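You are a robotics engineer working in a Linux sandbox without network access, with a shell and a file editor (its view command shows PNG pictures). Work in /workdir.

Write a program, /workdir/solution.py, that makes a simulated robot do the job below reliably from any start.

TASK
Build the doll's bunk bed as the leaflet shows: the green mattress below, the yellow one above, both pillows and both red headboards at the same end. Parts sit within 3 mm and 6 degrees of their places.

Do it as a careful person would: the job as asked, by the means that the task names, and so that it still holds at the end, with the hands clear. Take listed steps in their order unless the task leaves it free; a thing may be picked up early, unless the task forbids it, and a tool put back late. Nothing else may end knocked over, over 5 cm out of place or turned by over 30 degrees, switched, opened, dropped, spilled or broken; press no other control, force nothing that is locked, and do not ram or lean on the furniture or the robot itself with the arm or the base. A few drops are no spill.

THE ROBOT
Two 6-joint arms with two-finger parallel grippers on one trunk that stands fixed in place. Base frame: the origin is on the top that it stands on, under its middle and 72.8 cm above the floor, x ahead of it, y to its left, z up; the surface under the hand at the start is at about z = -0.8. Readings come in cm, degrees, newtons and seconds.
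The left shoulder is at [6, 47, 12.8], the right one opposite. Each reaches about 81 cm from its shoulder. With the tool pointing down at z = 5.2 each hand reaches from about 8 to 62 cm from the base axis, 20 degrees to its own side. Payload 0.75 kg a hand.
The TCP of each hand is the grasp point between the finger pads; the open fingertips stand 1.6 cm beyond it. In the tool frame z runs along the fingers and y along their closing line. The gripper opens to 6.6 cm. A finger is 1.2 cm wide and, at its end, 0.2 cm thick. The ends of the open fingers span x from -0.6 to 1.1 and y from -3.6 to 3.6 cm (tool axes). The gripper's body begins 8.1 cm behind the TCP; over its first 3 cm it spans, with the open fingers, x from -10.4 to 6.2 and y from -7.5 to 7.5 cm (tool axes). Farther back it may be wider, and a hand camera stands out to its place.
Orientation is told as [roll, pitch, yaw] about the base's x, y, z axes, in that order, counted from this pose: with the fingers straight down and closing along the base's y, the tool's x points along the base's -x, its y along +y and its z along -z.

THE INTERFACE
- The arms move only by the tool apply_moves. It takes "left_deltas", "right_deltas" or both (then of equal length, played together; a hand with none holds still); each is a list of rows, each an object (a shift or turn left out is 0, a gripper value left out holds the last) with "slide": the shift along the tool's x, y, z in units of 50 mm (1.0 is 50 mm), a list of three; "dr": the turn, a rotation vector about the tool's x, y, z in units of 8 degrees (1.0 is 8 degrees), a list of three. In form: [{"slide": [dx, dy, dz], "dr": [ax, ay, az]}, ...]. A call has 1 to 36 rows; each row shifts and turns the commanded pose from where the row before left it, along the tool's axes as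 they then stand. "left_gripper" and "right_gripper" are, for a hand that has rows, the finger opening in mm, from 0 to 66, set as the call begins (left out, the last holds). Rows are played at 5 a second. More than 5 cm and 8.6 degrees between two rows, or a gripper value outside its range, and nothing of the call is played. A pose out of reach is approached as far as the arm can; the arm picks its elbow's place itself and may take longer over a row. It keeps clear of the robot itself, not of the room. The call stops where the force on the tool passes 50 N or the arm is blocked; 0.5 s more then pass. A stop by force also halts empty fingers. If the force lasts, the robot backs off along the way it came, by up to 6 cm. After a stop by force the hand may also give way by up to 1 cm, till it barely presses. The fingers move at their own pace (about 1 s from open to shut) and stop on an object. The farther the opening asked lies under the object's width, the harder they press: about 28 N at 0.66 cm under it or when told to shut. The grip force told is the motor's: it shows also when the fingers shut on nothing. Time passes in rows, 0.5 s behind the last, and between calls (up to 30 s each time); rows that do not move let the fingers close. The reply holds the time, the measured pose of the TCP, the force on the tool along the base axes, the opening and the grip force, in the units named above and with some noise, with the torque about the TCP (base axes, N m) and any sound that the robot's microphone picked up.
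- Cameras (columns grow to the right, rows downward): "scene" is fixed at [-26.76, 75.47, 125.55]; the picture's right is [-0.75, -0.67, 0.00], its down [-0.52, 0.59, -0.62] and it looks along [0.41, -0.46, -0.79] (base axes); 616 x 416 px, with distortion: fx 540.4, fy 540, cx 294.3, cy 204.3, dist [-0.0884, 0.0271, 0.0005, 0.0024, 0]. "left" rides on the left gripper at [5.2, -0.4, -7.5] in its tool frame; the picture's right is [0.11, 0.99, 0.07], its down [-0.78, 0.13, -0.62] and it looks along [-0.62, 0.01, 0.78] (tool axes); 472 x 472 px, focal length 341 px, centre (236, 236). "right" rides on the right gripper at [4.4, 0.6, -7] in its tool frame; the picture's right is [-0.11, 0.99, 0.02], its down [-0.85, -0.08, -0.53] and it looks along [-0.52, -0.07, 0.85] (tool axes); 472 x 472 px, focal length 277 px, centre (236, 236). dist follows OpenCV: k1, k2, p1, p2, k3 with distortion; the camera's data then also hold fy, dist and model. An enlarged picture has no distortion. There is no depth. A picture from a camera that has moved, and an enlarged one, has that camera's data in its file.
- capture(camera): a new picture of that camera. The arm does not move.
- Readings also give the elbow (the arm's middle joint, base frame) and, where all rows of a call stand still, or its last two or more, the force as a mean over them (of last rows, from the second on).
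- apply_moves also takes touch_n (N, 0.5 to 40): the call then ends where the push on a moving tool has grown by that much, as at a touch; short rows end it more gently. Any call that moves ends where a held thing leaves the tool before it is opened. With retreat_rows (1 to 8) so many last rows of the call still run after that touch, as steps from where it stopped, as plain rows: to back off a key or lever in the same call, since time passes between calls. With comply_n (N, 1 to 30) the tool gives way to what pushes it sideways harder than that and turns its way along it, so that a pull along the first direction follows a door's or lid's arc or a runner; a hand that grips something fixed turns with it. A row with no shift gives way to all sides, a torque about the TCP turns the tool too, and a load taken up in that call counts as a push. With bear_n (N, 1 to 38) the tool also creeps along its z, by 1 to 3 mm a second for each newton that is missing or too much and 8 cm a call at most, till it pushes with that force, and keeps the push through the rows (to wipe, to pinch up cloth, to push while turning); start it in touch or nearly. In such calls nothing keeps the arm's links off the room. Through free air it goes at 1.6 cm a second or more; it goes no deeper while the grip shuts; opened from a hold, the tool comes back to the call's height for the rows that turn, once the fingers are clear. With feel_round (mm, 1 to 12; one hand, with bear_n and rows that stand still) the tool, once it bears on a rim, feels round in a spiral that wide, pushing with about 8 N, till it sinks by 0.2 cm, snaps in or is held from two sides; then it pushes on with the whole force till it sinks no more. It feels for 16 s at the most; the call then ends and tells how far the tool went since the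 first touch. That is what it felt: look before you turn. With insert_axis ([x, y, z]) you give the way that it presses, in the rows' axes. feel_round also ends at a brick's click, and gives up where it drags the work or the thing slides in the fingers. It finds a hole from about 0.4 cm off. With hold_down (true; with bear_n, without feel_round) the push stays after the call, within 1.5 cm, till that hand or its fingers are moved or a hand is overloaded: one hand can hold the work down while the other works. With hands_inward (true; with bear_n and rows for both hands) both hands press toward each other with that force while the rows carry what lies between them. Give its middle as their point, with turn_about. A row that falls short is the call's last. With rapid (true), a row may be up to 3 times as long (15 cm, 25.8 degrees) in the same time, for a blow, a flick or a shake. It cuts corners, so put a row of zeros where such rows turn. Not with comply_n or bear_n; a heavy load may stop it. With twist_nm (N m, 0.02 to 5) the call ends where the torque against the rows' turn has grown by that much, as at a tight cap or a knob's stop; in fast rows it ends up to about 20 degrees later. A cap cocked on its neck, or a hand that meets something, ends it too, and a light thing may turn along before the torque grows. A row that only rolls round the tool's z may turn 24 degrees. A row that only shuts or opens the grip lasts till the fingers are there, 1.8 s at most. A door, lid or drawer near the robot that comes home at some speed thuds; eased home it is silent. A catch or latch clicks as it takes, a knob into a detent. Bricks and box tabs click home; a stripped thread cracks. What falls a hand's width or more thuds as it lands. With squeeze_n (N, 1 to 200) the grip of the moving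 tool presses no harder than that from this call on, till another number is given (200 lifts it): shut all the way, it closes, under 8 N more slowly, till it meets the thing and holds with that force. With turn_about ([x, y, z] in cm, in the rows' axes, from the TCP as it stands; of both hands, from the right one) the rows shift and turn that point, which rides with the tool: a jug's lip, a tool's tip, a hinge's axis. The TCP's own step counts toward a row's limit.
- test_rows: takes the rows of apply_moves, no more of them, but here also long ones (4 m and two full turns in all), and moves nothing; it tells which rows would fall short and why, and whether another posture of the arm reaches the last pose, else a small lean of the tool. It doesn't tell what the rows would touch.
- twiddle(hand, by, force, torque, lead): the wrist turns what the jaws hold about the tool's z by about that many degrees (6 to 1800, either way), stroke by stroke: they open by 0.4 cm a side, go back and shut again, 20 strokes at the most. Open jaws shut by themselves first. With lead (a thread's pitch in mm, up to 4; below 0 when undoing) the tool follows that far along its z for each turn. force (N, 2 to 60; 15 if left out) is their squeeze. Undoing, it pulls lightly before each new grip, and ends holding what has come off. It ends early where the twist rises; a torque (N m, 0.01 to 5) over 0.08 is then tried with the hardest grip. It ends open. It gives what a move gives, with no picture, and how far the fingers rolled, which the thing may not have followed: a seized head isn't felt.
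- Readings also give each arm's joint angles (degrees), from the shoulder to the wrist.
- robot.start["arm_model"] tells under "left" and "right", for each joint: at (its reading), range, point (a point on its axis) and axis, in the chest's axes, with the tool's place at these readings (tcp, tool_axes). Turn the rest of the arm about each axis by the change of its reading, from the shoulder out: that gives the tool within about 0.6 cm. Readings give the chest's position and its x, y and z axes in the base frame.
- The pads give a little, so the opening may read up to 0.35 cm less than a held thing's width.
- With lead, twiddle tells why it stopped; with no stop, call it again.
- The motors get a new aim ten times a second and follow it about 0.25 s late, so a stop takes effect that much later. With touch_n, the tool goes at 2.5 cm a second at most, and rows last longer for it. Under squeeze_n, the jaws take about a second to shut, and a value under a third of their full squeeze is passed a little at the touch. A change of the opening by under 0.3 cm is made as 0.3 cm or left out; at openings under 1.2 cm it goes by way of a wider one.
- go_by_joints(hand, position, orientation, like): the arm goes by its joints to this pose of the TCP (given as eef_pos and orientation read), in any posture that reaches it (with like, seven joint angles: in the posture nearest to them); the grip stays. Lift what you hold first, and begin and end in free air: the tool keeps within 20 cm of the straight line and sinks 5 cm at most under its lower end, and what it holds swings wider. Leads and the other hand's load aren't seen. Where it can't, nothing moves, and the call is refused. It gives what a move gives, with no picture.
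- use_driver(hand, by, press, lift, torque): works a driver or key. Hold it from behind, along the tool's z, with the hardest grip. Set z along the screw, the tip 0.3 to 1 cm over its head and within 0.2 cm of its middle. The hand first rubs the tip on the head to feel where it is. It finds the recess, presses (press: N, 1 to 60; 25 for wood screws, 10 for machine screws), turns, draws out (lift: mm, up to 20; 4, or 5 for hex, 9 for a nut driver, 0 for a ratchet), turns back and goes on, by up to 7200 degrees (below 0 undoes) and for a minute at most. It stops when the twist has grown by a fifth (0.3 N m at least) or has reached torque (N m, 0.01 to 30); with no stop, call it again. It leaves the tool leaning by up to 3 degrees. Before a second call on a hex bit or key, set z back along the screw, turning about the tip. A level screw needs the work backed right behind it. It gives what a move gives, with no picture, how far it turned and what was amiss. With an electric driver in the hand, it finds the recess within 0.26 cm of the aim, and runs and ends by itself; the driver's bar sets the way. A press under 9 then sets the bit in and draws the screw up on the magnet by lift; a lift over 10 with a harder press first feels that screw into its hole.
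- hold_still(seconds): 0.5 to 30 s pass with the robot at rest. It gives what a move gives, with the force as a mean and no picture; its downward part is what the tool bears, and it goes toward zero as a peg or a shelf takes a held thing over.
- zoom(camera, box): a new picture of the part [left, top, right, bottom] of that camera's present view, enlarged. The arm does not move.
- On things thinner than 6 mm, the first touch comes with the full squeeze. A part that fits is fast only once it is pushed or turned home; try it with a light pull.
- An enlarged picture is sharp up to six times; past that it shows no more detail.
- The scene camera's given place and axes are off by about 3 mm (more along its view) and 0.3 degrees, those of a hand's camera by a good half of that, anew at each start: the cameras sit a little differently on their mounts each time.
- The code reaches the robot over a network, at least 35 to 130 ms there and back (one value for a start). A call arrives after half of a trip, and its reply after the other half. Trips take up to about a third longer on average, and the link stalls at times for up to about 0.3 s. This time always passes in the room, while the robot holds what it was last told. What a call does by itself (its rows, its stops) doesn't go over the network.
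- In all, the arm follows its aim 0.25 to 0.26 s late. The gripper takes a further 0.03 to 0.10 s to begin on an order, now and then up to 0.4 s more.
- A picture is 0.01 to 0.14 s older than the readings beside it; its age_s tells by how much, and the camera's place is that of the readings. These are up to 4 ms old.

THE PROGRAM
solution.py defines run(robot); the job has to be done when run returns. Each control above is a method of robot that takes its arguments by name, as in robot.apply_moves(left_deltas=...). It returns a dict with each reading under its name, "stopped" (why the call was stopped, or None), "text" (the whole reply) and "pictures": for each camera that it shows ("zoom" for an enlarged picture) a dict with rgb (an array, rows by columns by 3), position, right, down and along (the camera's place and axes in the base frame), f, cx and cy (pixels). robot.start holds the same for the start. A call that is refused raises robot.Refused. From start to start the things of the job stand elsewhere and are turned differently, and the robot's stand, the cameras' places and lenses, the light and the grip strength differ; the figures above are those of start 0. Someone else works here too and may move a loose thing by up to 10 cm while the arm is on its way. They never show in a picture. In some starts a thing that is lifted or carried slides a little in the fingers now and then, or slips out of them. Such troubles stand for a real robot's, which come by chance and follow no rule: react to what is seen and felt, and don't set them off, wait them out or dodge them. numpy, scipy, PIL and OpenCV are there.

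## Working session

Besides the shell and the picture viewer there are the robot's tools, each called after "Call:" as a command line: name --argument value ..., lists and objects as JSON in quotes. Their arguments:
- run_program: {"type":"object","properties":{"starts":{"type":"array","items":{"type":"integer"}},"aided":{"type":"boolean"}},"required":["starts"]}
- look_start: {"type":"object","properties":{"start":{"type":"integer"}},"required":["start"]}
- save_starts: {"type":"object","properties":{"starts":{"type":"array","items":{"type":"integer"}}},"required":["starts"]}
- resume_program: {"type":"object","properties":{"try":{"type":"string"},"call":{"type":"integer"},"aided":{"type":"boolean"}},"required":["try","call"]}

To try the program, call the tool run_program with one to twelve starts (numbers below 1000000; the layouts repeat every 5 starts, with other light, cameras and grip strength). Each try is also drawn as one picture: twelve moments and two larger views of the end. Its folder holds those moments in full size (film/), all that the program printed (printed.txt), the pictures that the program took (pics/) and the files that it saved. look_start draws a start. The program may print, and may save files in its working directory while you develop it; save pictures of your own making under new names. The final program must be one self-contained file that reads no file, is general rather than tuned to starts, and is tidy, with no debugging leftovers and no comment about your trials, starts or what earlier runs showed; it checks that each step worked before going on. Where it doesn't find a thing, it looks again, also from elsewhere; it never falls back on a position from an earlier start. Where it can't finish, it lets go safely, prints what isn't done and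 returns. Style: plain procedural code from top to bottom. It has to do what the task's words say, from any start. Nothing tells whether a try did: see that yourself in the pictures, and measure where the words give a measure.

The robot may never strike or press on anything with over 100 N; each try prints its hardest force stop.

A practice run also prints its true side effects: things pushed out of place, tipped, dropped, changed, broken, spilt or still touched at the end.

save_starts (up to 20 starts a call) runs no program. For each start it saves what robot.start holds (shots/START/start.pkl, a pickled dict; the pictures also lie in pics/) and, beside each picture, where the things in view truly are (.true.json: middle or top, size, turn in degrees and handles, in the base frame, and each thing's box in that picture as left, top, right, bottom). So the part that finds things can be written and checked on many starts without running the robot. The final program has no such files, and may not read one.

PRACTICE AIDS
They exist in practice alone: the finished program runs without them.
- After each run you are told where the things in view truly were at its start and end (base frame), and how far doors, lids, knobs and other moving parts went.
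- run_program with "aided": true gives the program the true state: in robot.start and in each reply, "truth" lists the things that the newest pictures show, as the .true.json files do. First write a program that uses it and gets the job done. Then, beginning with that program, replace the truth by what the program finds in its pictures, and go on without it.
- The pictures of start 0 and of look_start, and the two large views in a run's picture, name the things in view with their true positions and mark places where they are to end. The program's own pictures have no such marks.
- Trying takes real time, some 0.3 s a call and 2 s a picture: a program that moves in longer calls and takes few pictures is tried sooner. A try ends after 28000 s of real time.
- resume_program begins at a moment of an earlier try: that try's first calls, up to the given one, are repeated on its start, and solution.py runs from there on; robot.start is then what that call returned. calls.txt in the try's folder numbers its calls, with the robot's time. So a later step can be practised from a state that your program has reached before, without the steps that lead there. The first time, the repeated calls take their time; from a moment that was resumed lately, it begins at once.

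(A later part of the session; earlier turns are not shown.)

```bash
cd /workdir && wc -l src/*.py dev/debug.py && cat src/a_base.py src/b_shapes.py
```

```text
  200 src/a_base.py
  114 src/b_shapes.py
  246 src/c_vision.py
  149 src/d_1_space.py
  105 src/d_2_calib.py
   82 src/d_3_find.py
  195 src/d_4_work.py
   74 dev/debug.py
 1165 total
"""Builds the doll's bunk bed in the leaflet's order. Lengths are in cm, angles in degrees."""
from itertools import product

import cv2
import numpy as np
from numpy.linalg import inv, norm
from scipy.optimize import least_squares
from scipy.spatial.transform import Rotation

# ---------------------------------------------------------------- poses


def pose(rotation, position):
    T = np.eye(4)
    T[:3, :3], T[:3, 3] = rotation, position
    return T


def shift(x, y, z):
    return pose(np.eye(3), (x, y, z))


def turn(x, y, z):
    return pose(cv2.Rodrigues(np.radians([x, y, z]))[0], (0, 0, 0))


def from_six(six):
    return shift(*six[:3]) @ turn(*six[3:])


def to_six(T):
    return np.r_[T[:3, 3], Rotation.from_matrix(T[:3, :3]).as_rotvec(degrees=True)]


def carry(T, points):
    return np.asarray(points, float) @ T[:3, :3].T + T[:3, 3]


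def unit(v):
    return v / np.maximum(norm(v, axis=-1, keepdims=True), 1e-12)


def heading(v):
    return np.degrees(np.arctan2(v[1], v[0]))


def raised(T, height):
    return shift(0, 0, height) @ T


# ---------------------------------------------------------------- arm model

SHOULDER = {'left': np.array([6, 47, 12.8]), 'right': np.array([6, -47, 12.8])}
UPPER_ARM, FOREARM, HAND_LENGTH = 30.594, 30.0, 19.98
JOINT_LOW = np.array([-150, -150, 18, -120, 15, -170])
JOINT_HIGH = np.array([150, -12, 150, 120, 119, 170])
# A joint's aim must lead it by SAG * load, plus FRICTION + LOAD_FRICTION * |load| along its way.
SAG = np.array([0, -0.81, -0.353, -1.548, -1.627, 0])
FRICTION = np.array([0.164, 0.395, 0.275, 0.116, 0.213, 0.184])
LOAD_FRICTION = np.array([0, 0.388, 0.131, 0.88, 0, 0])
# Spread of an arm's errors: joint zeros, flex of shoulder and elbow, its foot, its camera's mount.
ERROR_SPREAD = np.array([3, 2, 2, 4, 4, 4, 0.6, 0.6, 0.3, 0.3, 0.3, 0.4, 0.4, 0.01,
                         0.2, 0.2, 0.25, 0.2, 0.2, 0.2])


def arm_links(side, q):
    """Frames of the upper arm, the forearm, the wrist and the tool."""
    upper = shift(*SHOULDER[side]) @ turn(0, 0, q[0]) @ turn(0, q[1], 0)
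    fore = upper @ shift(UPPER_ARM, 0, 0) @ turn(0, q[2], 0)
    wrist = fore @ shift(FOREARM, 0, 0) @ turn(q[3], 0, 0) @ turn(0, q[4], 0)
    return upper, fore, wrist, wrist @ shift(HAND_LENGTH, 0, 0) @ turn(q[5], 0, 0) @ turn(0, 90, 0)


def forward(side, q):
    return arm_links(side, q)[3]


def inverse(side, T):
    wrist = T[:3, 3] - HAND_LENGTH * T[:3, 2] - SHOULDER[side]
    span = norm(wrist)
    bend = np.arccos(np.clip((span ** 2 - UPPER_ARM ** 2 - FOREARM ** 2) / (2 * UPPER_ARM * FOREARM), -1, 1))
    lift = -np.arcsin(wrist[2] / span) - np.arctan2(FOREARM * np.sin(bend), UPPER_ARM + FOREARM * np.cos(bend))
    M = (turn(0, 0, heading(wrist)) @ turn(0, np.degrees(lift + bend), 0)).T @ T @ turn(0, -90, 0)
    return np.degrees([np.arctan2(wrist[1], wrist[0]), lift, bend, np.arctan2(M[1, 0], -M[2, 0]),
                       np.arccos(np.clip(M[0, 0], -1, 1)), np.arctan2(M[0, 1], M[0, 2])])


def joint_loads(side, q):
    """Gravity's moment about each joint, in kg m."""
    upper, fore, wrist, tool = arm_links(side, q)
    masses = [(1.214, fore[:3, 3]), (2.175, wrist[:3, 3]), (1.0, tool[:3, 3])]
    loads = np.zeros(6)
    for i, at, axis, first in ((1, upper, upper[:3, 1], 0), (2, fore, fore[:3, 1], 1),
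                               (3, wrist, fore[:3, 0], 2), (4, wrist, wrist[:3, 1], 2)):
        lever = sum(mass * (place - at[:3, 3]) for mass, place in masses[first:])
        loads[i] = 0.01 * (axis[1] * lever[0] - axis[0] * lever[1])
    return loads


def arm_foot(side, errors):
    return shift(*SHOULDER[side]) @ from_six(errors[8:14]) @ shift(*-SHOULDER[side])


def joint_errors(errors, loads):
    return errors[:6] + np.r_[0, errors[6:8] * (loads[1:3] - (1.5, 0.9)), 0, 0, 0]


def true_tool(side, errors, q):
    """Where the tool really is when the motors read q."""
    return arm_foot(side, errors) @ forward(side, q + joint_errors(errors, joint_loads(side, q)))


def tool_pose(arm):
    return true_tool(arm['side'], arm['errors'], arm['q'])


def camera_mount(arm):
    return arm['mount'] @ from_six(arm['errors'][14:])


def joints_for(arm, tool):
    q = inverse(arm['side'], inv(arm_foot(arm['side'], arm['errors'])) @ tool)
    return q - joint_errors(arm['errors'], joint_loads(arm['side'], q - arm['errors'][:6]))


def joint_room(arm, tool):
    """Degrees left to the nearest joint limit; below zero the pose is out of reach."""
    q = inverse(arm['side'], inv(arm_foot(arm['side'], arm['errors'])) @ tool) - arm['errors'][:6]
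    return min((q - JOINT_LOW).min(), (JOINT_HIGH - q).min())


# ---------------------------------------------------------------- moving


def read_pose(reply, side):
    rotation = Rotation.from_euler('xyz', reply[side + '_orientation'], degrees=True).as_matrix()
    return pose(rotation @ np.diag([-1, 1, -1]), reply[side + '_eef_pos'])


def take_readings(job, reply):
    for side, arm in job['arms'].items():
        arm['q'] = inverse(side, read_pose(reply, side))
        arm['opening'] = reply[side + '_opening']


def resting_aim(arm):
    return forward(arm['side'], arm['q'] + SAG * joint_loads(arm['side'], arm['q']))


def play(job, arm, aims, rest, opening=None):
    """Sends the arm's aim through these poses; False if it was stopped or fell short."""
    rows = []
    for aim in aims:
        step = to_six(inv(arm['aim']) @ aim)
        for left in range(int(max(norm(step[:3]) / 4.7, norm(step[3:]) / 8.2)) + 1, 0, -1):
            step = to_six(inv(arm['aim']) @ aim) / left
            slide, spin = np.round(step[:3] / 5, 3), np.round(step[3:] / 8, 3)
            rows.append({'slide': slide.tolist(), 'dr': spin.tolist()})
            arm['aim'] = arm['aim'] @ from_six(np.r_[slide * 5, spin * 8])
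    rows += [{'slide': [0, 0, 0]}] * rest
    grip = {} if opening is None else {arm['side'] + '_gripper': float(np.clip(10 * opening, 0, 66))}
    for first in range(0, len(rows), 36):
        reply = job['robot'].apply_moves(**{arm['side'] + '_deltas': rows[first:first + 36]}, **grip)
        take_readings(job, reply)
        if reply['stopped'] or 'out of reach' in reply['text']:
            arm['aim'] = resting_aim(arm)
            return False
    return True


def between(side, start, goal, share):
    """A pose on the way between two postures: the TCP goes straight, the wrist turns evenly."""
    line = (1 - share) * forward(side, start)[:3, 3] + share * forward(side, goal)[:3, 3]
    return pose(forward(side, start + share * (goal - start))[:3, :3], line)


def move(job, arm, tool, pace=2.5, free=True, opening=None):
    """Takes the tool to a pose, at most `pace` cm a row. What it misses by in free air is learnt."""
    side, start, goal = arm['side'], arm['q'], joints_for(arm, tool)
    way = norm(forward(side, goal)[:3, 3] - forward(side, start)[:3, 3])
    count = int(1.5 * max(way / pace, np.abs(goal - start).max() / 7.5)) + 2
    aims, last = [], start
    for t in np.arange(1, count + 1) / count:
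        q = inverse(side, between(side, start, goal, t * t * (3 - 2 * t)))
        q = np.clip(q, JOINT_LOW - 3, JOINT_HIGH + 3)
        loads, sense = joint_loads(side, q), np.clip((q - last) * count ** 2 / 0.05, -1, 1)
        led = q + SAG * loads + sense * (FRICTION + LOAD_FRICTION * np.abs(loads))
        aims.append(forward(side, led))
        last = q
    done = play(job, arm, aims, 2, opening)
    if done and free:
        miss = norm(to_six(inv(forward(side, last)) @ forward(side, arm['q'])) / np.repeat((0.3, 0.9), 3))
        arm['aim'] = forward(side, led + (0.9 - 0.7 / (1 + miss ** 2)) * (arm['q'] - last))
    return done


def set_grip(job, arm, opening):
    play(job, arm, [], 5, opening)


# ---------------------------------------------------------------- the parts
# A part's x points to the head end, its y to the bed's front (the rail with the small holes).
# Boxes are (x0, x1, y0, y1, z0, z1, rounding), rods (x, y, radius, z0, z1), holes (x, y, z, radius).

CORNERS = [(x, y) for x in (-8.2, 8.2) for y in (-3.7, 3.7)]
POST_HEIGHT = 7.4
RING = np.array([(np.cos(a), np.sin(a), 0) for a in np.arange(16) * np.pi / 8])
RING_WAY = np.cross((0, 0, 1), RING)

# entry: depth of the guided way into its seat. grips (point, tool yaw), width, bite: how it is held.
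# stands, lies: (turn about x, turn about y, height over the board) as laid out, and after a fall.
# holder: how deep it stands in one. same: turns about z that leave it the same.
MATTRESS = {'entry': 0.8, 'grips': [((0.2, 0, 1.45), 180), ((0.2, 0, 1.45), 0)], 'width': 5.7, 'bite': 0.4,
            'stands': [(0, 0, 0)], 'lies': [], 'holder': 0, 'same': [0]}
KINDS = {
    'lower frame': {'stands': [(0, 0, 3.2)], 'lies': [], 'holder': 0, 'same': [0]},
    'green mattress': MATTRESS,
    'yellow mattress': MATTRESS,
    'upper frame': {'entry': 1.1, 'grips': [((0, y, -0.65), yaw) for y in (3.7, -3.7) for yaw in (180, 0)],
                    'width': 1.4, 'bite': 0.65, 'stands': [(0, 0, 2)], 'lies': [], 'holder': 0, 'same': [0]},
    'ladder': {'entry': 1.2, 'grips': [((0, 0, 1.5), -90), ((0, 0, 1.5), 90)], 'width': 3.7, 'bite': 0.7,
               'stands': [(2.5, 0, 12.45), (-2.5, 0, 12.45)], 'lies': [(-90, 0, 0.3), (84, 0, 1.5)],
               'holder': 2.3, 'same': [0]},
    'guard rail': {'entry': 1.2, 'grips': [((0, 0, 2.15), 0)], 'width': 1.0, 'bite': 0.65,
                   'stands': [(0, 0, 1.6)], 'lies': [(90, 0, 0.5), (-90, 0, 0.5)], 'holder': 1.6, 'same': [0, 180]},
    'post': {'entry': 1.1, 'grips': [((0, 0, 2.3), 0)], 'width': 1.4, 'bite': 1.2,
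             'stands': [(0, 0, 5.2)], 'lies': [(0, 90, 0.7)], 'holder': 1.5, 'same': range(0, 360, 20)},
    'slat': {'entry': 1.6, 'grips': [((0, 0, 0.05), 90)], 'width': 1.8, 'bite': 0.3,
             'stands': [(0, 0, 1.1), (0, 0, 0.4)], 'lies': [(0, 90, 0.9)], 'holder': 0, 'same': [0, 180]}}

# The leaflet's steps: the part, the frame that takes it, and its place in that frame.
STEPS = ([('green mattress', 'lower frame', (0, 0, -0.8))]
         + [('post', 'lower frame', (x, y, POST_HEIGHT / 2)) for x, y in CORNERS]
         + [('upper frame', 'lower frame', (0, 0, POST_HEIGHT + 2))]
         + [('slat', 'upper frame', (x, 0, -1.2)) for x in (5, 0, -5)]
         + [('yellow mattress', 'upper frame', (0, 0, -0.8)), ('guard rail', 'upper frame', (2.6, 3.7, 0)),
            ('ladder', 'upper frame', (-4.5, 4.78, 0))])


def box_distances(boxes, points):
    """Distance of each point from each box, negative inside."""
    out = np.maximum(boxes[:, 0:6:2] - points[:, None], points[:, None] - boxes[:, 1:6:2])
    return norm(np.maximum(out, 0), axis=2) + np.minimum(out.max(2), 0)


def spaced(low, high, step):
    count = max(int((high - low) / step), 1)
    return low + (np.arange(count) + 0.5) * (high - low) / count


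def make_shape(size, boxes=(), rods=(), holes=(), blanks=(), step=0.25):
    """Samples edges and coloured spots. Blanks only hide things: they stand for curved pieces."""
    solid = np.array([box for _, box in boxes] + list(blanks), float).reshape(-1, 7) * size
    edges, spots = [], []
    for i, (colour, _) in enumerate(boxes):
        rounding = solid[i, 6]
        low, high = solid[i, 0:6:2] + rounding, solid[i, 1:6:2] - rounding
        rest = np.delete(solid, i, 0)
        for k, sign_a, sign_b in product(range(3), (-1, 1), (-1, 1)):
            way, a, b = np.roll(np.eye(3), -k, 0) * [[1], [sign_a], [sign_b]]
            for along in spaced(low[k] + 0.05, high[k] - 0.05, step):
                core = np.where(way > 0, along, np.where(a + b > 0, high, low))
                if (box_distances(rest, core[None] + (a + b) * rounding) > 0.03).all():
                    edges.append(np.r_[core, way, a, b, rounding])
        for k, end in product(range(3), (0, 1)):
            grid = [[solid[i, 2 * k + end]] if j == k else spaced(low[j], high[j], 3 * step) for j in range(3)]
            spots += [(colour, spot) for spot in product(*grid)]
    for colour, rod in rods:
        x, y, radius, z0, z1 = np.array(rod) * size
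        spots += [(colour, spot) for z in spaced(z0, z1, 0.7) for spot in (x, y, z) + RING[::2] * radius]
    points = np.array([spot for _, spot in spots])
    return {'boxes': solid, 'rods': np.array([rod for _, rod in rods]).reshape(-1, 5) * size,
            'holes': np.array(holes).reshape(-1, 4) * size, 'edges': np.array(edges).reshape(-1, 13),
            'spots': points, 'colours': np.array([colour for colour, _ in spots]),
            'middle': (points.min(0) + points.max(0)) / 2,
            'bounds': np.vstack([solid] + [size * np.array([x - r, x + r, y - r, y + r, z0, z1, 0])
                                           for _, (x, y, r, z0, z1) in rods])}


def make_shapes(size):
    def painted(colour, pieces):
        return [(colour, piece) for piece in pieces]

    frame = painted('wood', [(-8.9, 8.9, 3, 4.4, -2, 0, 0.03), (-8.9, 8.9, -4.4, -3, -2, 0, 0.03),
                             (7.5, 8.9, -3, 3, -2, 0, 0.03), (-8.9, -7.5, -3, 3, -2, 0, 0.03)])
    frame += painted('red', [(7.8, 8.6, -2.7, 2.7, 0, 1.4, 0.03)])
    arch = [(7.8, 8.6, -2.7, 2.7, 1.4, 2.8, 0)]
    sockets = [(x, y, 0, 0.37) for x, y in CORNERS]
    base = painted('wood', [(x - 0.9, x + 0.9, -3, 3, -1.6, -0.8, 0.03) for x in (-5, 0, 5)])
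    ledges = painted('wood', [(-7.5, 7.5, y, y + 0.6, -2, -1.6, 0.03) for y in (-3, 2.4)])
    ledges += painted('wood', [(x0, x1, y, y + 0.6, -1.6, -1.1, 0.03) for y in (-3, 2.4)
                               for x0, x1 in ((-7.5, -6), (-4, -1), (1, 4), (6, 7.5))])
    stiles = [(x - 0.45, x + 0.45, -0.31, 0.31, -12.15, 2.2, 0.1) for x in (-1.4, 1.4)]
    hooks = [(x - 0.45, x + 0.45, -1.54, -0.28, 0, 1.2, 0.08) for x in (-1.3, 1.3)]
    rungs = [(-1.3, 1.3, -0.26, 0.26, z - 0.27, z + 0.27, 0.1) for z in 2.19 * np.arange(5) - 10.17]
    shapes = {
        'lower frame': make_shape(size, frame + base, holes=sockets, blanks=arch),
        'upper frame': make_shape(size, frame + ledges, blanks=arch,
                                  holes=sockets + [(x, 3.7, 0, 0.26) for x in (5.6, -0.4, -3.2, -5.8)]),
        'post': make_shape(size, rods=painted('wood', [(0, 0, 0.7, -3.7, 3.7), (0, 0, 0.3, 3.7, 4.7),
                                                       (0, 0, 0.3, -4.7, -3.7)])),
        'slat': make_shape(size, painted('wood', [(-0.9, 0.9, -2.95, 2.95, -0.4, 0.4, 0.06)]), step=0.15),
        'guard rail': make_shape(size, painted('white', [(-4, 4, -0.5, 0.5, 1.5, 2.8, 0.15),
                                                         (2.5, 3.5, -0.5, 0.5, 0, 1.6, 0.05),
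                                                         (-3.5, -2.5, -0.5, 0.5, 0, 1.6, 0.05)]),
                                 painted('wood', [(x, 0, 0.2, -1.1, 0) for x in (-3, 3)]), step=0.15),
        'ladder': make_shape(size, painted('white', stiles + hooks + rungs),
                             painted('wood', [(x, -1.08, 0.21, -1.1, 0) for x in (-1.3, 1.3)]), step=0.2)}
    for colour in ('green', 'yellow'):
        shapes[colour + ' mattress'] = make_shape(size, [(colour, (-7.3, 7.3, -2.85, 2.85, 0, 1.95, 0.3)),
                                                         ('white', (3.7, 6.7, -2.2, 2.2, 1.6, 2.7, 0.25))])
    return shapes
```

```bash
cd /workdir && cat src/c_vision.py src/d_1_space.py
```

```text
# ---------------------------------------------------------------- seeing


def camera_pose(shot):
    u, _, vt = np.linalg.svd(np.column_stack([shot['right'], shot['down'], shot['along']]))
    return pose(u @ vt, shot['position'])


def make_picture(shot, camera, covers=()):
    """A picture with its camera's true pose; covers are the (shape, pose) pairs that may hide things."""
    rgb = cv2.GaussianBlur(shot['rgb'].astype(np.float32), (0, 0), 0.9)
    grey = rgb.mean(2)
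    tone = np.dstack([grey, 0.8 * (rgb[..., 0] - rgb[..., 2]), 1.6 * (rgb[..., 1] - grey)])
    return {'rgb': rgb, 'tone': tone, 'camera': camera, 'f': shot['f'], 'covers': list(covers),
            'centre': np.array([shot['cx'], shot['cy']]) - 0.5, 'size': np.array(grey.shape[::-1])}


def project(picture, points):
    seen = (points - picture['camera'][:3, 3]) @ picture['camera'][:3, :3]
    return seen[..., :2] / np.maximum(seen[..., 2:], 1e-3) * picture['f'] + picture['centre']


def pixels_per_cm(picture, points):
    return picture['f'] / np.median(norm(points - picture['camera'][:3, 3], axis=1))


def in_frame(picture, pixels):
    return ((pixels > 3) & (pixels < picture['size'] - 4)).all(-1)


def colour_match(colour, rgb):
    """From 0 to 1: how well these pixels can be of that colour."""
    red, green, blue = np.moveaxis(np.log(rgb + 6), -1, 0)
    redness, warmth, greenness = red - green, red - blue, green - (red + blue) / 2
    margins = {'wood': (warmth - 0.38, redness + 0.05, 0.8 - redness, green - blue - 0.15),
               'yellow': (warmth - 0.38, redness + 0.1, 0.35 - redness, greenness - 0.12),
               'green': (greenness - 0.09, -redness - 0.03, green - blue),
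               'red': (redness - 0.45, -greenness - 0.1),
               'white': (0.33 - warmth, warmth + 0.24, 0.12 - greenness, green - 4.0)}[colour]
    return np.clip(0.5 + np.min(margins, 0) / 0.08, 0, 1)


def hidden_by(shape, eye, points):
    """Which points the shape hides from the eye, all in the shape's frame."""
    ways = eye - points + 1e-9
    boxes, slack = shape['boxes'], 0.6 * shape['boxes'][:, 6:] + 0.01
    a = (boxes[:, 0:6:2] + slack - points[:, None]) / ways[:, None]
    b = (boxes[:, 1:6:2] - slack - points[:, None]) / ways[:, None]
    enter, leave = np.minimum(a, b).max(2), np.maximum(a, b).min(2)
    hidden = ((leave > enter) & (leave > 0) & (enter < 1)).any(1)
    for x, y, radius, z0, z1 in shape['rods']:
        off, flat = points[:, :2] - (x, y), (ways[:, :2] ** 2).sum(1)
        nearest = -(off * ways[:, :2]).sum(1) / flat
        half = np.sqrt(np.maximum(nearest ** 2 - ((off ** 2).sum(1) - (radius - 0.02) ** 2) / flat, 0))
        a, b = (z0 + 0.01 - points[:, 2]) / ways[:, 2], (z1 - 0.01 - points[:, 2]) / ways[:, 2]
        enter, leave = np.maximum(nearest - half, np.minimum(a, b)), np.minimum(nearest + half, np.maximum(a, b))
        hidden |= (leave > enter) & (leave > 0) & (enter < 1)
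    return hidden


def visible(picture, points, covers):
    shown = in_frame(picture, project(picture, points))
    for shape, T in covers + picture['covers']:
        back = inv(T)
        shown[shown] = ~hidden_by(shape, carry(back, picture['camera'][:3, 3]), carry(back, points[shown]))
    return shown


def outline(shape, eye):
    """The edges that face the eye, a row for each point: place, direction, and 1 if on the silhouette."""
    core, way, a, b = (shape['edges'][:, i:i + 3] for i in (0, 3, 6, 9))
    view, rounding = unit(eye - core), shape['edges'][:, 12:]
    facing = np.array([(a * view).sum(1), (b * view).sum(1)])
    crease = facing.min(0) > 0
    way = way * np.sign((np.cross(way, view) * (a + b)).sum(1))[:, None]
    out = unit(np.where(crease[:, None], a + b, np.cross(way, view)))
    keep = np.where(crease, (facing.min(0) > 0.12) & (rounding[:, 0] < 0.2), facing.max(0) > 0)
    rows = [np.c_[core + out * rounding, way, ~crease][keep]]
    rings = [hole for hole in shape['holes'] if unit(eye - hole[:3])[2] > 0.25]
    for x, y, radius, z0, z1 in shape['rods']:
        towards = eye[:2] - (x, y)
        graze = np.degrees(np.arccos(min(1, radius / norm(towards))))
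        for sign in (-1, 1):
            flank = (x, y) + radius * turn(0, 0, heading(towards) + sign * graze)[:2, 0]
            rows.append([(*flank, z, 0, 0, sign, 1) for z in spaced(z0 + 0.1, z1 - 0.1, 0.18)])
        if radius > 0.5:
            rings += [np.array([x, y, z, radius]) for z in (z0, z1)]
    return np.vstack(rows + [np.c_[ring[:3] + RING * ring[3], RING_WAY, np.zeros(len(RING))] for ring in rings])


def seen_edges(shape, T, picture, covers, every=1):
    """The edge points that the picture should show: places, pixels, outward normals, silhouette flags."""
    rows = outline(shape, carry(inv(T), picture['camera'][:3, 3]))[::every]
    rows = rows[visible(picture, carry(T, rows[:, :3]), [(shape, T)] + covers)]
    points = carry(T, rows[:, :3])
    pixels = project(picture, points)
    along = unit(project(picture, carry(T, rows[:, :3] + 0.01 * rows[:, 3:6])) - pixels)
    return points, pixels, along[:, ::-1] * (-1, 1), rows[:, 6] > 0


def rarity(normals):
    """Weights that make the short sides of an outline count nearly as much as the long ones."""
    direction = np.round(heading(normals.T) / 22.5).astype(int) % 16
    count = np.bincount(direction, minlength=16)
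    return 1 / np.sqrt(count + np.roll(count, 1) + np.roll(count, -1) + 4)[direction]


def nearby_edges(picture, pixels, normals, reach):
    """The three strongest edges along each normal: their offsets in pixels and their strengths."""
    line = pixels[:, None] + normals[:, None] * np.arange(-reach - 1, reach + 2)[:, None]
    profile = np.mean([cv2.remap(picture['tone'], (line + side * normals[:, None, ::-1] * (-1, 1)).astype(np.float32),
                                 None, cv2.INTER_LINEAR, borderMode=cv2.BORDER_REPLICATE)
                       for side in (-2.7, -0.9, 0.9, 2.7)], 0)
    slope = norm(profile[:, 2:] - profile[:, :-2], axis=2) / 2
    middle = slope[:, 1:-1]
    peaks = middle * ((middle >= slope[:, :-2]) & (middle > slope[:, 2:]) & (middle > 2))
    best, row = np.argsort(-peaks, 1)[:, :3], np.arange(len(pixels))[:, None]
    a, b, c = (slope[row, best + i] for i in range(3))
    offsets = best + 1 - reach + np.clip(0.5 * (a - c) / np.minimum(a - 2 * b + c, -1e-6), -0.5, 0.5)
    return offsets, peaks[row, best]


def agreement(shape, T, pictures, covers):
    """From 0 to 1: how well the pictures show the shape's edges and colours at this pose."""
    hits, weights, matches = [0], [1.0], {}
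    for picture in pictures:
        points, pixels, normals, rim = seen_edges(shape, T, picture, covers)
        if len(points) <= 5:
            continue
        slack = max(1.0, 0.035 * pixels_per_cm(picture, points))
        offsets, strengths = nearby_edges(picture, pixels, normals, int(2 * slack) + 2)
        clear = np.clip((strengths - 1.5) / np.where(rim, 4, 1.5)[:, None], 0, 1)
        clear *= np.minimum(2.5 * strengths / (strengths[:, :1] + 1e-9), 1)
        hits.extend((clear * (np.abs(offsets) < slack)).max(1))
        weights.extend(rarity(normals) * np.where(rim, 1, 0.4))
        spots = carry(T, shape['spots'])
        shown = visible(picture, spots, [(shape, T)] + covers)
        u, v = project(picture, spots[shown]).round().astype(int).T
        for colour in set(shape['colours'][shown]):
            rgb = picture['rgb'][v, u][shape['colours'][shown] == colour]
            matches.setdefault(colour, []).extend(colour_match(colour, rgb))
    shares = [np.sqrt(len(match)) for match in matches.values()]
    tint = np.dot(shares, [np.mean(match) for match in matches.values()]) / (sum(shares) + 1e-9)
    return np.average(hits, weights=weights) * min(tint / 0.85, 1)


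def fit(shape, guess, pictures, spread, reach=0.5, covers=(), about=None):
    """Fits a shape's edges to pictures, from up to `reach` off. `spread` tells how far the guess may be wrong
    along and round the axes of `about`. Gives the pose and its agreement with the pictures."""
    about = shift(*carry(guess, shape['middle'])) if about is None else about
    six, stiffness, covers, T = np.zeros(6), 1 / np.square(spread), list(covers), guess
    for reach in [r for r in (reach, 0.6 * reach, 0.35 * reach) if r > 0.1] + [0.1, 0.08]:
        sightings = []
        for picture in pictures:
            points, pixels, normals, rim = seen_edges(shape, T, picture, covers)
            if len(points) > 5:
                span = max(4, int(reach * pixels_per_cm(picture, points)))
                offsets, strengths = nearby_edges(picture, pixels, normals, span)
                weights = np.minimum(strengths / 8, 1) * np.sqrt(strengths / (strengths[:, :1] + 1e-9))
                sightings.append((picture, carry(inv(T), points), pixels, normals, span, offsets,
                                  weights * np.where(rim, 1, 0.4)[:, None]))
        for width in (0.6, 0.45, 0.3, 0.2):
            hessian, pull = np.diag(stiffness), -stiffness * six
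            for picture, own, pixels, normals, span, offsets, weights in sightings:
                points, sigma = carry(T, own), max(0.8, span * width)
                misses = offsets - ((project(picture, points) - pixels) * normals).sum(1)[:, None]
                likely = weights * np.exp(-0.5 * (misses / sigma) ** 2)
                seen = carry(inv(picture['camera']), points)
                slope = np.c_[normals, -(normals * seen[:, :2]).sum(1) / seen[:, 2]] * picture['f'] / seen[:, 2:]
                slope = slope @ picture['camera'][:3, :3].T @ about[:3, :3]
                J = np.c_[slope, np.radians(np.cross(carry(inv(about), points) - six[:3], slope))]
                weighted = J.T * (0.3 * likely.max(1) / sigma ** 2)
                hessian = hessian + weighted @ J
                pull = pull + weighted @ misses[np.arange(len(own)), likely.argmax(1)]
            six = six + np.linalg.solve(hessian, pull)
            T = about @ from_six(six) @ inv(about) @ guess
    return T, agreement(shape, T, pictures, covers)


def search_maps(picture):
    """Maps of the nearness of edges, one for each of eight directions."""
    if 'maps' not in picture:
        dx, dy = (cv2.Sobel(picture['tone'], -1, i, 1 - i, scale=1 / 8) for i in (1, 0))
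        maps = []
        for c, s, _ in RING[:8]:
            strength = np.clip((norm(c * dx + s * dy, axis=2) - 1.3 * norm(c * dy - s * dx, axis=2) - 2) / 6, 0, 1)
            maps.append(cv2.GaussianBlur(cv2.dilate(strength.astype(np.float32), np.ones((5, 5))), (0, 0), 1.3))
        picture['maps'] = {'edges': np.array(maps)}
        for colour in ('wood', 'yellow', 'green', 'red', 'white'):
            picture['maps'][colour] = cv2.blur(colour_match(colour, picture['rgb']), (3, 3))
    return picture['maps']


def sweep(shape, T, picture, shifts):
    """Roughly how well the shape at T matches the picture after each of these shifts."""
    maps = search_maps(picture)

    def look_up(points, aside=0):
        pixels = project(picture, points + shifts[:, None]) + aside
        pixels = np.clip(pixels, 0, picture['size'] - 1).round().astype(int)
        return pixels[..., 1], pixels[..., 0]

    points, _, normals, rim = seen_edges(shape, T, picture, [], 1 + len(shape['edges']) // 250)
    points, normals = points[rim], normals[rim]
    every = 1 + len(shape['spots']) // 150
    spots, colours = carry(T, shape['spots'][::every]), shape['colours'][::every]
    shown = visible(picture, spots, [(shape, T)])
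    if len(points) < 20 or shown.sum() < 8:
        return np.zeros(len(shifts))
    direction = np.round(heading(normals.T) / 22.5).astype(int) % 8
    aside, main = 0.25 * pixels_per_cm(picture, points) * normals, maps[shape['colours'][0]]
    contrast = main[look_up(points, -aside)] - main[look_up(points, aside)]
    edges = np.average(0.6 * maps['edges'][(direction, *look_up(points))] + 0.4 * contrast, 1, rarity(normals))
    patches = [maps[colour][look_up(spots[shown & (colours == colour)])] for colour in set(colours[shown])]
    return edges * np.average([patch.mean(1) for patch in patches], 0, [np.sqrt(patch.shape[1]) for patch in patches])


def best_apart(scored, count, gap):
    """The best of these (score, pose) pairs, none of them closer than `gap` to a better one."""
    chosen = []
    for score, T in sorted(scored, key=lambda pair: -pair[0]):
        if len(chosen) < count and all(norm(T[:3, 3] - other[:3, 3]) > gap for _, other in chosen):
            chosen.append((score, T))
    return chosen


def candidates(shape, stances, picture, middle, radius, allowed=lambda T: True):
    """Likely poses of a shape within `radius` of a place; stances are its poses over the origin."""
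    steps = spaced(-3, 3, 0.4)
    shifts = np.array([(x, y, 0) for x in steps for y in steps])
    tiles = 6 * np.arange(-np.ceil(radius / 6 - 0.5), np.ceil(radius / 6 - 0.5) + 1)
    main_colour, scored = search_maps(picture)[shape['colours'][0]], []
    for x, y in product(middle[0] + tiles, middle[1] + tiles):
        for stance in stances:
            T = shift(x, y, 0) @ stance
            pixels = project(picture, carry(T, shape['spots'][::len(shape['spots']) // 20]) + shifts[::4, None])
            u, v = np.moveaxis(np.clip(pixels, 0, picture['size'] - 1).astype(int), -1, 0)
            if (main_colour[v, u] * in_frame(picture, pixels)).mean(1).max() > 0.45:
                scores = sweep(shape, T, picture, shifts)
                for _ in range(2):
                    best = scores.argmax()
                    scored.append((scores[best], shift(*shifts[best]) @ T))
                    scores = scores * (norm(shifts - shifts[best], axis=1) > 1.5)
    return best_apart([(score, T) for score, T in scored if score > 0.22 and allowed(T)], 12, 1.0)


# ---------------------------------------------------------------- room to move in

DOWN = turn(0, 180, 0)
TALLEST, HOLDERS = 16.0, 1.8
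TIP = 1.6
FINGER_CUTS = (0, 0.6, 1.3, 2.1, 3, 4, 4.9, 9.7)


def finger_shape(opening):
    """The fingers and their rail as stacked boxes in the tool frame."""
    boxes = []
    for near, far in zip(FINGER_CUTS, FINGER_CUTS[1:]):
        back = 0.2 * near + 0.8 * far
        half, thick = min(0.6 + 0.34 * back, 2.9), min(0.2 + 0.39 * back, 2.9)
        boxes += [(-half, half, y, y + thick, TIP - far, TIP - near, 0) for y in (opening / 2, -opening / 2 - thick)]
    return {'boxes': np.array(boxes + [(-2.5, 2.5, -7.5, 7.5, -10.6, -8.1, 0)]), 'rods': ()}


def hand_boxes(opening):
    """The fingers, the camera, the bracket opposite it and the wrist."""
    return np.vstack([finger_shape(opening)['boxes'], (2.5, 6.8, -2, 2, -9, -5.7, 0),
                      (-10.5, -2.5, -3, 3, -14.5, -9, 0), (-4, 4, -4, 4, -23, -10.6, 0)])


def box_corners(boxes):
    return np.array([corner for box in boxes for corner in product(box[0:2], box[2:4], box[4:6])])


def room_left(points, floor):
    """Distance of points from the floor, the robot's trunk and what stands behind the board."""
    x, y, z = points.T
    return min((z - floor).min(), (np.hypot(x, y) - 7).min(), (46 + 0.6 * z - x).min())


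def free_aloft(arm, tool):
    points = carry(tool, box_corners(hand_boxes(6.6)))
    return joint_room(arm, tool) > 2 and room_left(points, TALLEST) > 2


def viewpoint(arm, target, distance, yaw, lean=0.0, side=0.0):
    """The tool pose that shows a target clear of the fingers, from `lean` off the vertical towards `side`."""
    mount = camera_mount(arm)
    tips = carry(inv(mount), (0.6, 0, 1.6))
    sight = mount[:3, :3] @ unit(np.array([tips[0] / tips[2], 0.6 * tips[1] / tips[2] - 0.4 * arm['half view'], 1]))
    axis = np.cross(sight, (0, 0, 1))
    R = turn(0, 0, side) @ turn(0, lean, 0) @ turn(0, 0, yaw - side) @ DOWN
    R = (R @ turn(*unit(axis) * np.degrees(np.arcsin(norm(axis)))))[:3, :3]
    return pose(R, target - R @ (distance * sight + mount[:3, 3]))


def snap(job, arm, points=()):
    """A picture from a hand's camera, enlarged round those of these points that it can see."""
    side, first = arm['side'], job['robot'].start['pictures'][arm['side']]
    width, points = len(first['rgb']), np.reshape(points, (-1, 3))
    fingers = [(finger_shape(each['opening']), tool_pose(each)) for each in job['arms'].values()]
    view = {'camera': tool_pose(arm) @ camera_mount(arm), 'f': first['f'], 'centre': width / 2, 'size': width,
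            'covers': fingers}
    pixels = project(view, points[visible(view, points, [])])
    if len(pixels) < 2:
        shot = job['robot'].capture(camera=side)['pictures'][side]
    else:
        half = int(np.clip(0.53 * np.ptp(pixels, axis=0).max() + 12, width / 10, width / 2))
        u, v = np.clip((pixels.min(0) + pixels.max(0)) / 2, half, width - half).astype(int).tolist()
        shot = job['robot'].zoom(camera=side, box=[u - half, v - half, u + half, v + half])['pictures']['zoom']
    arm['q'] = inverse(side, camera_pose(shot) @ inv(arm['mount']))
    return make_picture(shot, tool_pose(arm) @ camera_mount(arm), fingers)


def other_arm(job, arm):
    return job['arms']['left' if arm['side'] == 'right' else 'right']


def spots_of(job, thing):
    return carry(thing['pose'], job['shapes'][thing['kind']]['spots'])


def obstacles(job, but=None):
    return np.vstack([spots_of(job, thing) for thing in job['things'] if thing is not but])


def gap(points, boxes, T):
    """The least distance of these points from boxes at pose T, 3 cm at most."""
    points = carry(inv(T), points)
    near = ((points > boxes[:, 0:6:2].min(0) - 3) & (points < boxes[:, 1:6:2].max(0) + 3)).all(1)
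    return box_distances(boxes, points[near]).min(initial=3)


def within_reach(arm, tool):
    """The pose drawn in towards the shoulder as far as the arm needs."""
    inward = unit((SHOULDER[arm['side']] - tool[:3, 3]) * (1, 1, 0))
    for distance in np.arange(0, 12, 0.5):
        if joint_room(arm, shift(*distance * inward) @ tool) > 1:
            return shift(*distance * inward) @ tool
    return tool


def travel(job, arm, goal, held=None):
    """Takes the tool, and the part that it holds, to a pose by the lowest way that is clear."""
    side, start, other = arm['side'], tool_pose(arm), other_arm(job, arm)
    points = np.vstack([obstacles(job, held), carry(tool_pose(other), box_corners(hand_boxes(other['opening'])))])
    bodies = [(hand_boxes(arm['opening']), np.eye(4))]
    if held:
        bodies.append((job['shapes'][held['kind']]['bounds'], inv(held['grip'])))

    def clearance(tool):
        return min(min(gap(points, boxes, tool @ T),
                       room_left(carry(tool @ T, box_corners(boxes)), job['board'] + HOLDERS)) for boxes, T in bodies)

    def shortfall(stops):
        """By how much the way comes closer to anything than its ends make necessary."""
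        worst = 0
        for a, b in zip(stops, stops[1:]):
            qa, qb = joints_for(arm, a), joints_for(arm, b)
            count = int(max(norm(b[:3, 3] - a[:3, 3]) / 1.5, np.abs(qb - qa).max() / 8)) + 1
            for share in np.arange(1, count + 1) / count:
                tool = true_tool(side, arm['errors'], inverse(side, between(side, qa, qb, share)))
                wanted = min([1.2] + [room - 0.15 + 0.2 * norm(tool[:2, 3] - end[:2, 3]) for end, room in ends])
                worst = max(worst, wanted - clearance(tool), -0.3 * (joint_room(arm, tool) + 2))
                if worst > best[0]:
                    return worst
        return worst

    ends, best = [(end, clearance(end)) for end in (start, goal)], (np.inf, [goal])
    halfway = between(side, arm['q'], joints_for(arm, goal), 0.5)
    for extra, corner in product((0, 1.5, 3, 5, 7, 10, 13, 16), (None, (start, goal), (goal, start))):
        height = max(start[2, 3], goal[2, 3]) + extra
        stops = [within_reach(arm, raised(end, height - end[2, 3])) for end in (start, goal)]
        if corner:
            stops.insert(1, within_reach(arm, pose(halfway[:3, :3], (corner[0][0, 3], corner[1][1, 3], height))))
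        short = shortfall([start] + stops + [goal])
        if short < best[0]:
            best = (short, [stop for stop in stops if min(norm((stop - end)[:3, 3]) for end, _ in ends) > 0.3] + [goal])
        if short <= 0:
            break
    return all(move(job, arm, stop, pace=2.5 if held else 4) for stop in best[1])


def watch_pose(job, arm):
    """Where an arm waits on its own side while it watches the bed."""
    target = job['bed'][:3, 3] + (0, 0, 5)
    side = heading(SHOULDER[arm['side']] - target)
    return viewpoint(arm, target, 38, side + 180, 55, side)


def park(job, arm):
    sign = np.sign(SHOULDER[arm['side']][1])
    move(job, arm, shift(24, 36 * sign, 28) @ turn(0, 0, -40 * sign) @ DOWN, pace=4)
```

```bash
cd /workdir && cat src/d_2_calib.py src/d_3_find.py
```

```text
# ---------------------------------------------------------------- learning the arms' errors

LANDMARKS = np.array([(x, y, 0) for x, y in CORNERS] + [(0, 0, -0.8), (8.2, 0, 1.4)])


def solve_errors(job, sightings):
    """Both arms' errors, the parts' size and the lower frame's place, from all views of that frame."""
    def misses(x):
        marks = carry(shift(*x[:3]) @ turn(0, 0, x[3]), LANDMARKS * x[4])
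        errors, rows = dict(zip(job['arms'], x[5:].reshape(2, -1) * ERROR_SPREAD)), []
        for side, q, seen in sightings:
            camera = true_tool(side, errors[side], q) @ job['arms'][side]['mount'] @ from_six(errors[side][14:])
            expected = carry(inv(camera), marks)
            rows.append((expected / expected[:, 2:] - seen / seen[:, 2:])[:, :2].ravel() / 0.0006)
        return np.array(rows)

    def residuals(x, trust):
        return np.r_[(misses(x) * trust).ravel(), x[5:], x[2] - 3.3, (x[4] - 0.97) / 0.04]

    bed, trust = job['bed'], 1.0
    x = np.r_[bed[:3, 3], heading(bed[:, 0]), job['size'],
              np.ravel([arm['errors'] / ERROR_SPREAD for arm in job['arms'].values()])]
    for _ in range(4):
        x = least_squares(residuals, x, method='lm', ftol=1e-3, args=(trust,)).x
        spread = np.sqrt((misses(x) ** 2).mean(1))
        if spread.max() < 2:
            break
        trust = 1 / (1 + (spread[:, None] / 2) ** 2)
    job['bed'], job['size'] = shift(*x[:3]) @ turn(0, 0, x[3]), x[4]
    for arm, errors in zip(job['arms'].values(), x[5:].reshape(2, -1) * ERROR_SPREAD):
        arm['errors'] = errors
    return spread


def sight_lower_frame(job, arm, shape, picture, middle, radius, yaws):
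    """The lower frame's pose in one picture, or None."""
    stances = [shift(0, 0, middle[2]) @ turn(0, 0, yaw) for yaw in yaws]
    fits = [fit(shape, T, [picture], (2, 2, 3, 6, 6, 6), 0.9) for _, T in candidates(shape, stances, picture, middle, radius)[:4]]
    T, score = max(fits, key=lambda pair: pair[1], default=(None, 0))
    if score > 0.4:
        T, score = fit(shape, T, [picture], (2, 2, 3, 6, 6, 6), 0.3)
    return T if score > 0.65 else None


def calibration_views(job, arm, count):
    """Tool poses that show the lower frame, in postures as unlike each other as can be."""
    views = [viewpoint(arm, job['bed'][:3, 3], *view) for view in
             product((27, 33), range(-180, 180, 30), (8, 20, 35), range(0, 360, 45))]
    views = [view for view in views if free_aloft(arm, view) and joint_room(arm, view) > 8
             and view[1, 3] * np.sign(SHOULDER[arm['side']][1]) > -6]
    joints = np.array([joints_for(arm, view) for view in views]).reshape(-1, 6)
    spots = joints / (15, 15, 25, 40, 30, 60)
    chosen = [int(norm(spots - spots.mean(0), axis=1).argmin())] if views else []
    while 0 < len(chosen) < min(count, len(views)):
        chosen.append(int(norm(spots[:, None] - spots[chosen], axis=2).min(1).argmax()))
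    return [joints[i] for i in sorted(chosen, key=lambda i: joints[i, 5])]


def calibrate(job):
    """Shows the lower frame to each hand in many postures. False if it can't be seen well enough."""
    size, sightings = job['size'], []
    shape = make_shapes(size)['lower frame']
    for arm in job['arms'].values():
        sign = np.sign(SHOULDER[arm['side']][1])
        for middle in [job['bed'][:3, 3]] + [np.array([x, y, 3]) for y in (0, 10, -10) for x in (25, 19, 33)]:
            view = viewpoint(arm, middle, 34, -15 * sign, 15, 90 * sign)
            if free_aloft(arm, view) and move(job, arm, view, pace=4):
                bed = sight_lower_frame(job, arm, shape, snap(job, arm), middle, 9, range(0, 360, 6))
                if bed is not None:
                    break
        else:
            return False
        if not sightings:
            job['bed'] = bed
        postures = [joints_for(arm, watch_pose(job, arm))] + calibration_views(job, arm, 8)
        while True:
            if bed is not None:
                seen = carry(inv(tool_pose(arm) @ camera_mount(arm)) @ bed, LANDMARKS * size)
                sightings.append((arm['side'], arm['q'], seen))
                misses = solve_errors(job, sightings)
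            if not postures:
                break
            move(job, arm, true_tool(arm['side'], arm['errors'], postures.pop()), pace=4)
            picture = snap(job, arm, carry(job['bed'], 1.25 * shape['spots']))
            bed = sight_lower_frame(job, arm, shape, picture, job['bed'][:3, 3], 3,
                                    heading(job['bed'][:, 0]) + np.arange(-6, 7, 3))
        if sum(miss < 4 for miss, sighting in zip(misses, sightings) if sighting[0] == arm['side']) < 5:
            return False
    job['shapes'], job['board'] = make_shapes(job['size']), job['bed'][2, 3] - 3.2 * job['size']
    job['things'] = [{'kind': 'lower frame', 'pose': job['bed'], 'seated': True}]
    return True


def start_job(robot):
    job = {'robot': robot, 'arms': {}, 'size': 0.97, 'bed': shift(25, 0, 3.3)}
    for side in SHOULDER:
        shot = robot.start['pictures'][side]
        job['arms'][side] = {'side': side, 'errors': np.zeros(len(ERROR_SPREAD)), 'half view': shot['cy'] / shot['f'],
                             'mount': inv(read_pose(robot.start, side)) @ camera_pose(shot)}
    take_readings(job, robot.start)
    for arm in job['arms'].values():
        arm['aim'] = resting_aim(arm)
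    return job


# ---------------------------------------------------------------- finding the parts


def stances(job, kind, fallen):
    """The poses over the origin in which a part may be met."""
    shape, poses = job['shapes'][kind], []
    for about_x, about_y, height in KINDS[kind]['stands'] + KINDS[kind]['lies'] * fallen:
        stance = shift(0, 0, job['board'] + height * job['size']) @ turn(about_x, about_y, 0)
        stance = shift(*-carry(stance, shape['middle'])[:2], 0) @ stance
        reach = norm(carry(stance, shape['spots'])[:, :2], axis=1).max()
        period = 360 if len(KINDS[kind]['same']) == 1 else 180
        poses += [turn(0, 0, yaw) @ stance for yaw in (spaced(0, period, 45 / reach) if reach > 1 else [0])]
    return poses


def covers_for(job, thing):
    """What may hide a thing: the other things near it, and its holder if it stands on the board."""
    covers = [(job['shapes'][other['kind']], other['pose']) for other in job['things']
              if other is not thing and norm((other['pose'] - thing['pose'])[:2, 3]) < 20]
    depth = KINDS[thing['kind']]['holder'] * job['size']
    if depth and abs(thing['pose'][2, 2]) > 0.9:
        covers.append(({'boxes': np.array([(-99, 99, -99, 99, -1, depth, 0)]), 'rods': ()}, shift(0, 0, job['board'])))
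    return covers


def unexplained(job, thing, picture):
    """Whether most of a supposed thing is in view, and not just a piece of a known one."""
    spots, eye = spots_of(job, thing), picture['camera'][:3, 3]
    known = [(job['shapes'][other['kind']], other['pose']) for other in job['things']
             if job['shapes'][thing['kind']]['colours'][0] in job['shapes'][other['kind']]['colours']
             or not other['seated']]
    return visible(picture, spots + 12 * unit(spots - eye), known).mean() > 0.65


def best_fit(shape, guesses, pictures, *settings):
    return max((fit(shape, guess, pictures, *settings) for guess in guesses), key=lambda pair: pair[1])


def spot(job, arm, kind, picture, middle, radius, wanted, fallen=False):
    """Adds up to so many things of a kind that the picture shows near a place and a closer look confirms."""
    shape, rough = job['shapes'][kind], []
    for _, guess in candidates(shape, stances(job, kind, fallen), picture, middle, radius,
                               lambda T: unexplained(job, {'kind': kind, 'pose': T}, picture)):
        covers = covers_for(job, {'kind': kind, 'pose': guess})
        rough.append(fit(shape, guess, [picture], (1, 1, 0.1, 1, 1, 10), 0.6, covers)[::-1])
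    for score, guess in best_apart(rough, wanted + 2, 1.0):
        thing = {'kind': kind, 'pose': guess, 'seated': False}
        if wanted and score > 0.45 and unexplained(job, thing, picture):
            guesses = [shift(*step) @ guess for step in [(0, 0, 0), *0.3 * RING[::4]]]
            thing['pose'], score = best_fit(shape, guesses, [snap(job, arm, spots_of(job, thing))],
                                            (1, 1, 0.2, 3, 3, 10), 0.4, covers_for(job, thing))
            if score > 0.7:
                job['things'].append(thing)
                wanted -= 1


def missing(job, kind):
    return sum(step[0] == kind for step in STEPS) - sum(thing['kind'] == kind for thing in job['things'])


def survey(job, places, fallen=False):
    """Looks at these places, given from the bed, till no part is missing."""
    for x, y, yaw in places:
        if all(missing(job, kind) <= 0 for kind in KINDS):
            return
        middle = np.array([job['bed'][0, 3] + x, job['bed'][1, 3] + y, job['board'] + 2])
        arm = job['arms']['left' if y > 0 else 'right']
        views = [viewpoint(arm, middle, distance, yaw, lean, side) for distance in (36, 32)
                 for lean, side in ((12, 180), (12, np.sign(y) * 90), (22, np.sign(y) * 120), (12, 0))]
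        views = [view for view in views if free_aloft(arm, view)]
        if views and stand_by(job, other_arm(job, arm)) and travel(job, arm, views[0]):
            picture = snap(job, arm)
            for kind in KINDS:
                if missing(job, kind) > 0:
                    spot(job, arm, kind, picture, middle, 15, missing(job, kind), fallen)


def stand_by(job, arm):
    goal = watch_pose(job, arm)
    return norm((tool_pose(arm) - goal)[:3, 3]) < 2 or travel(job, arm, goal)
```

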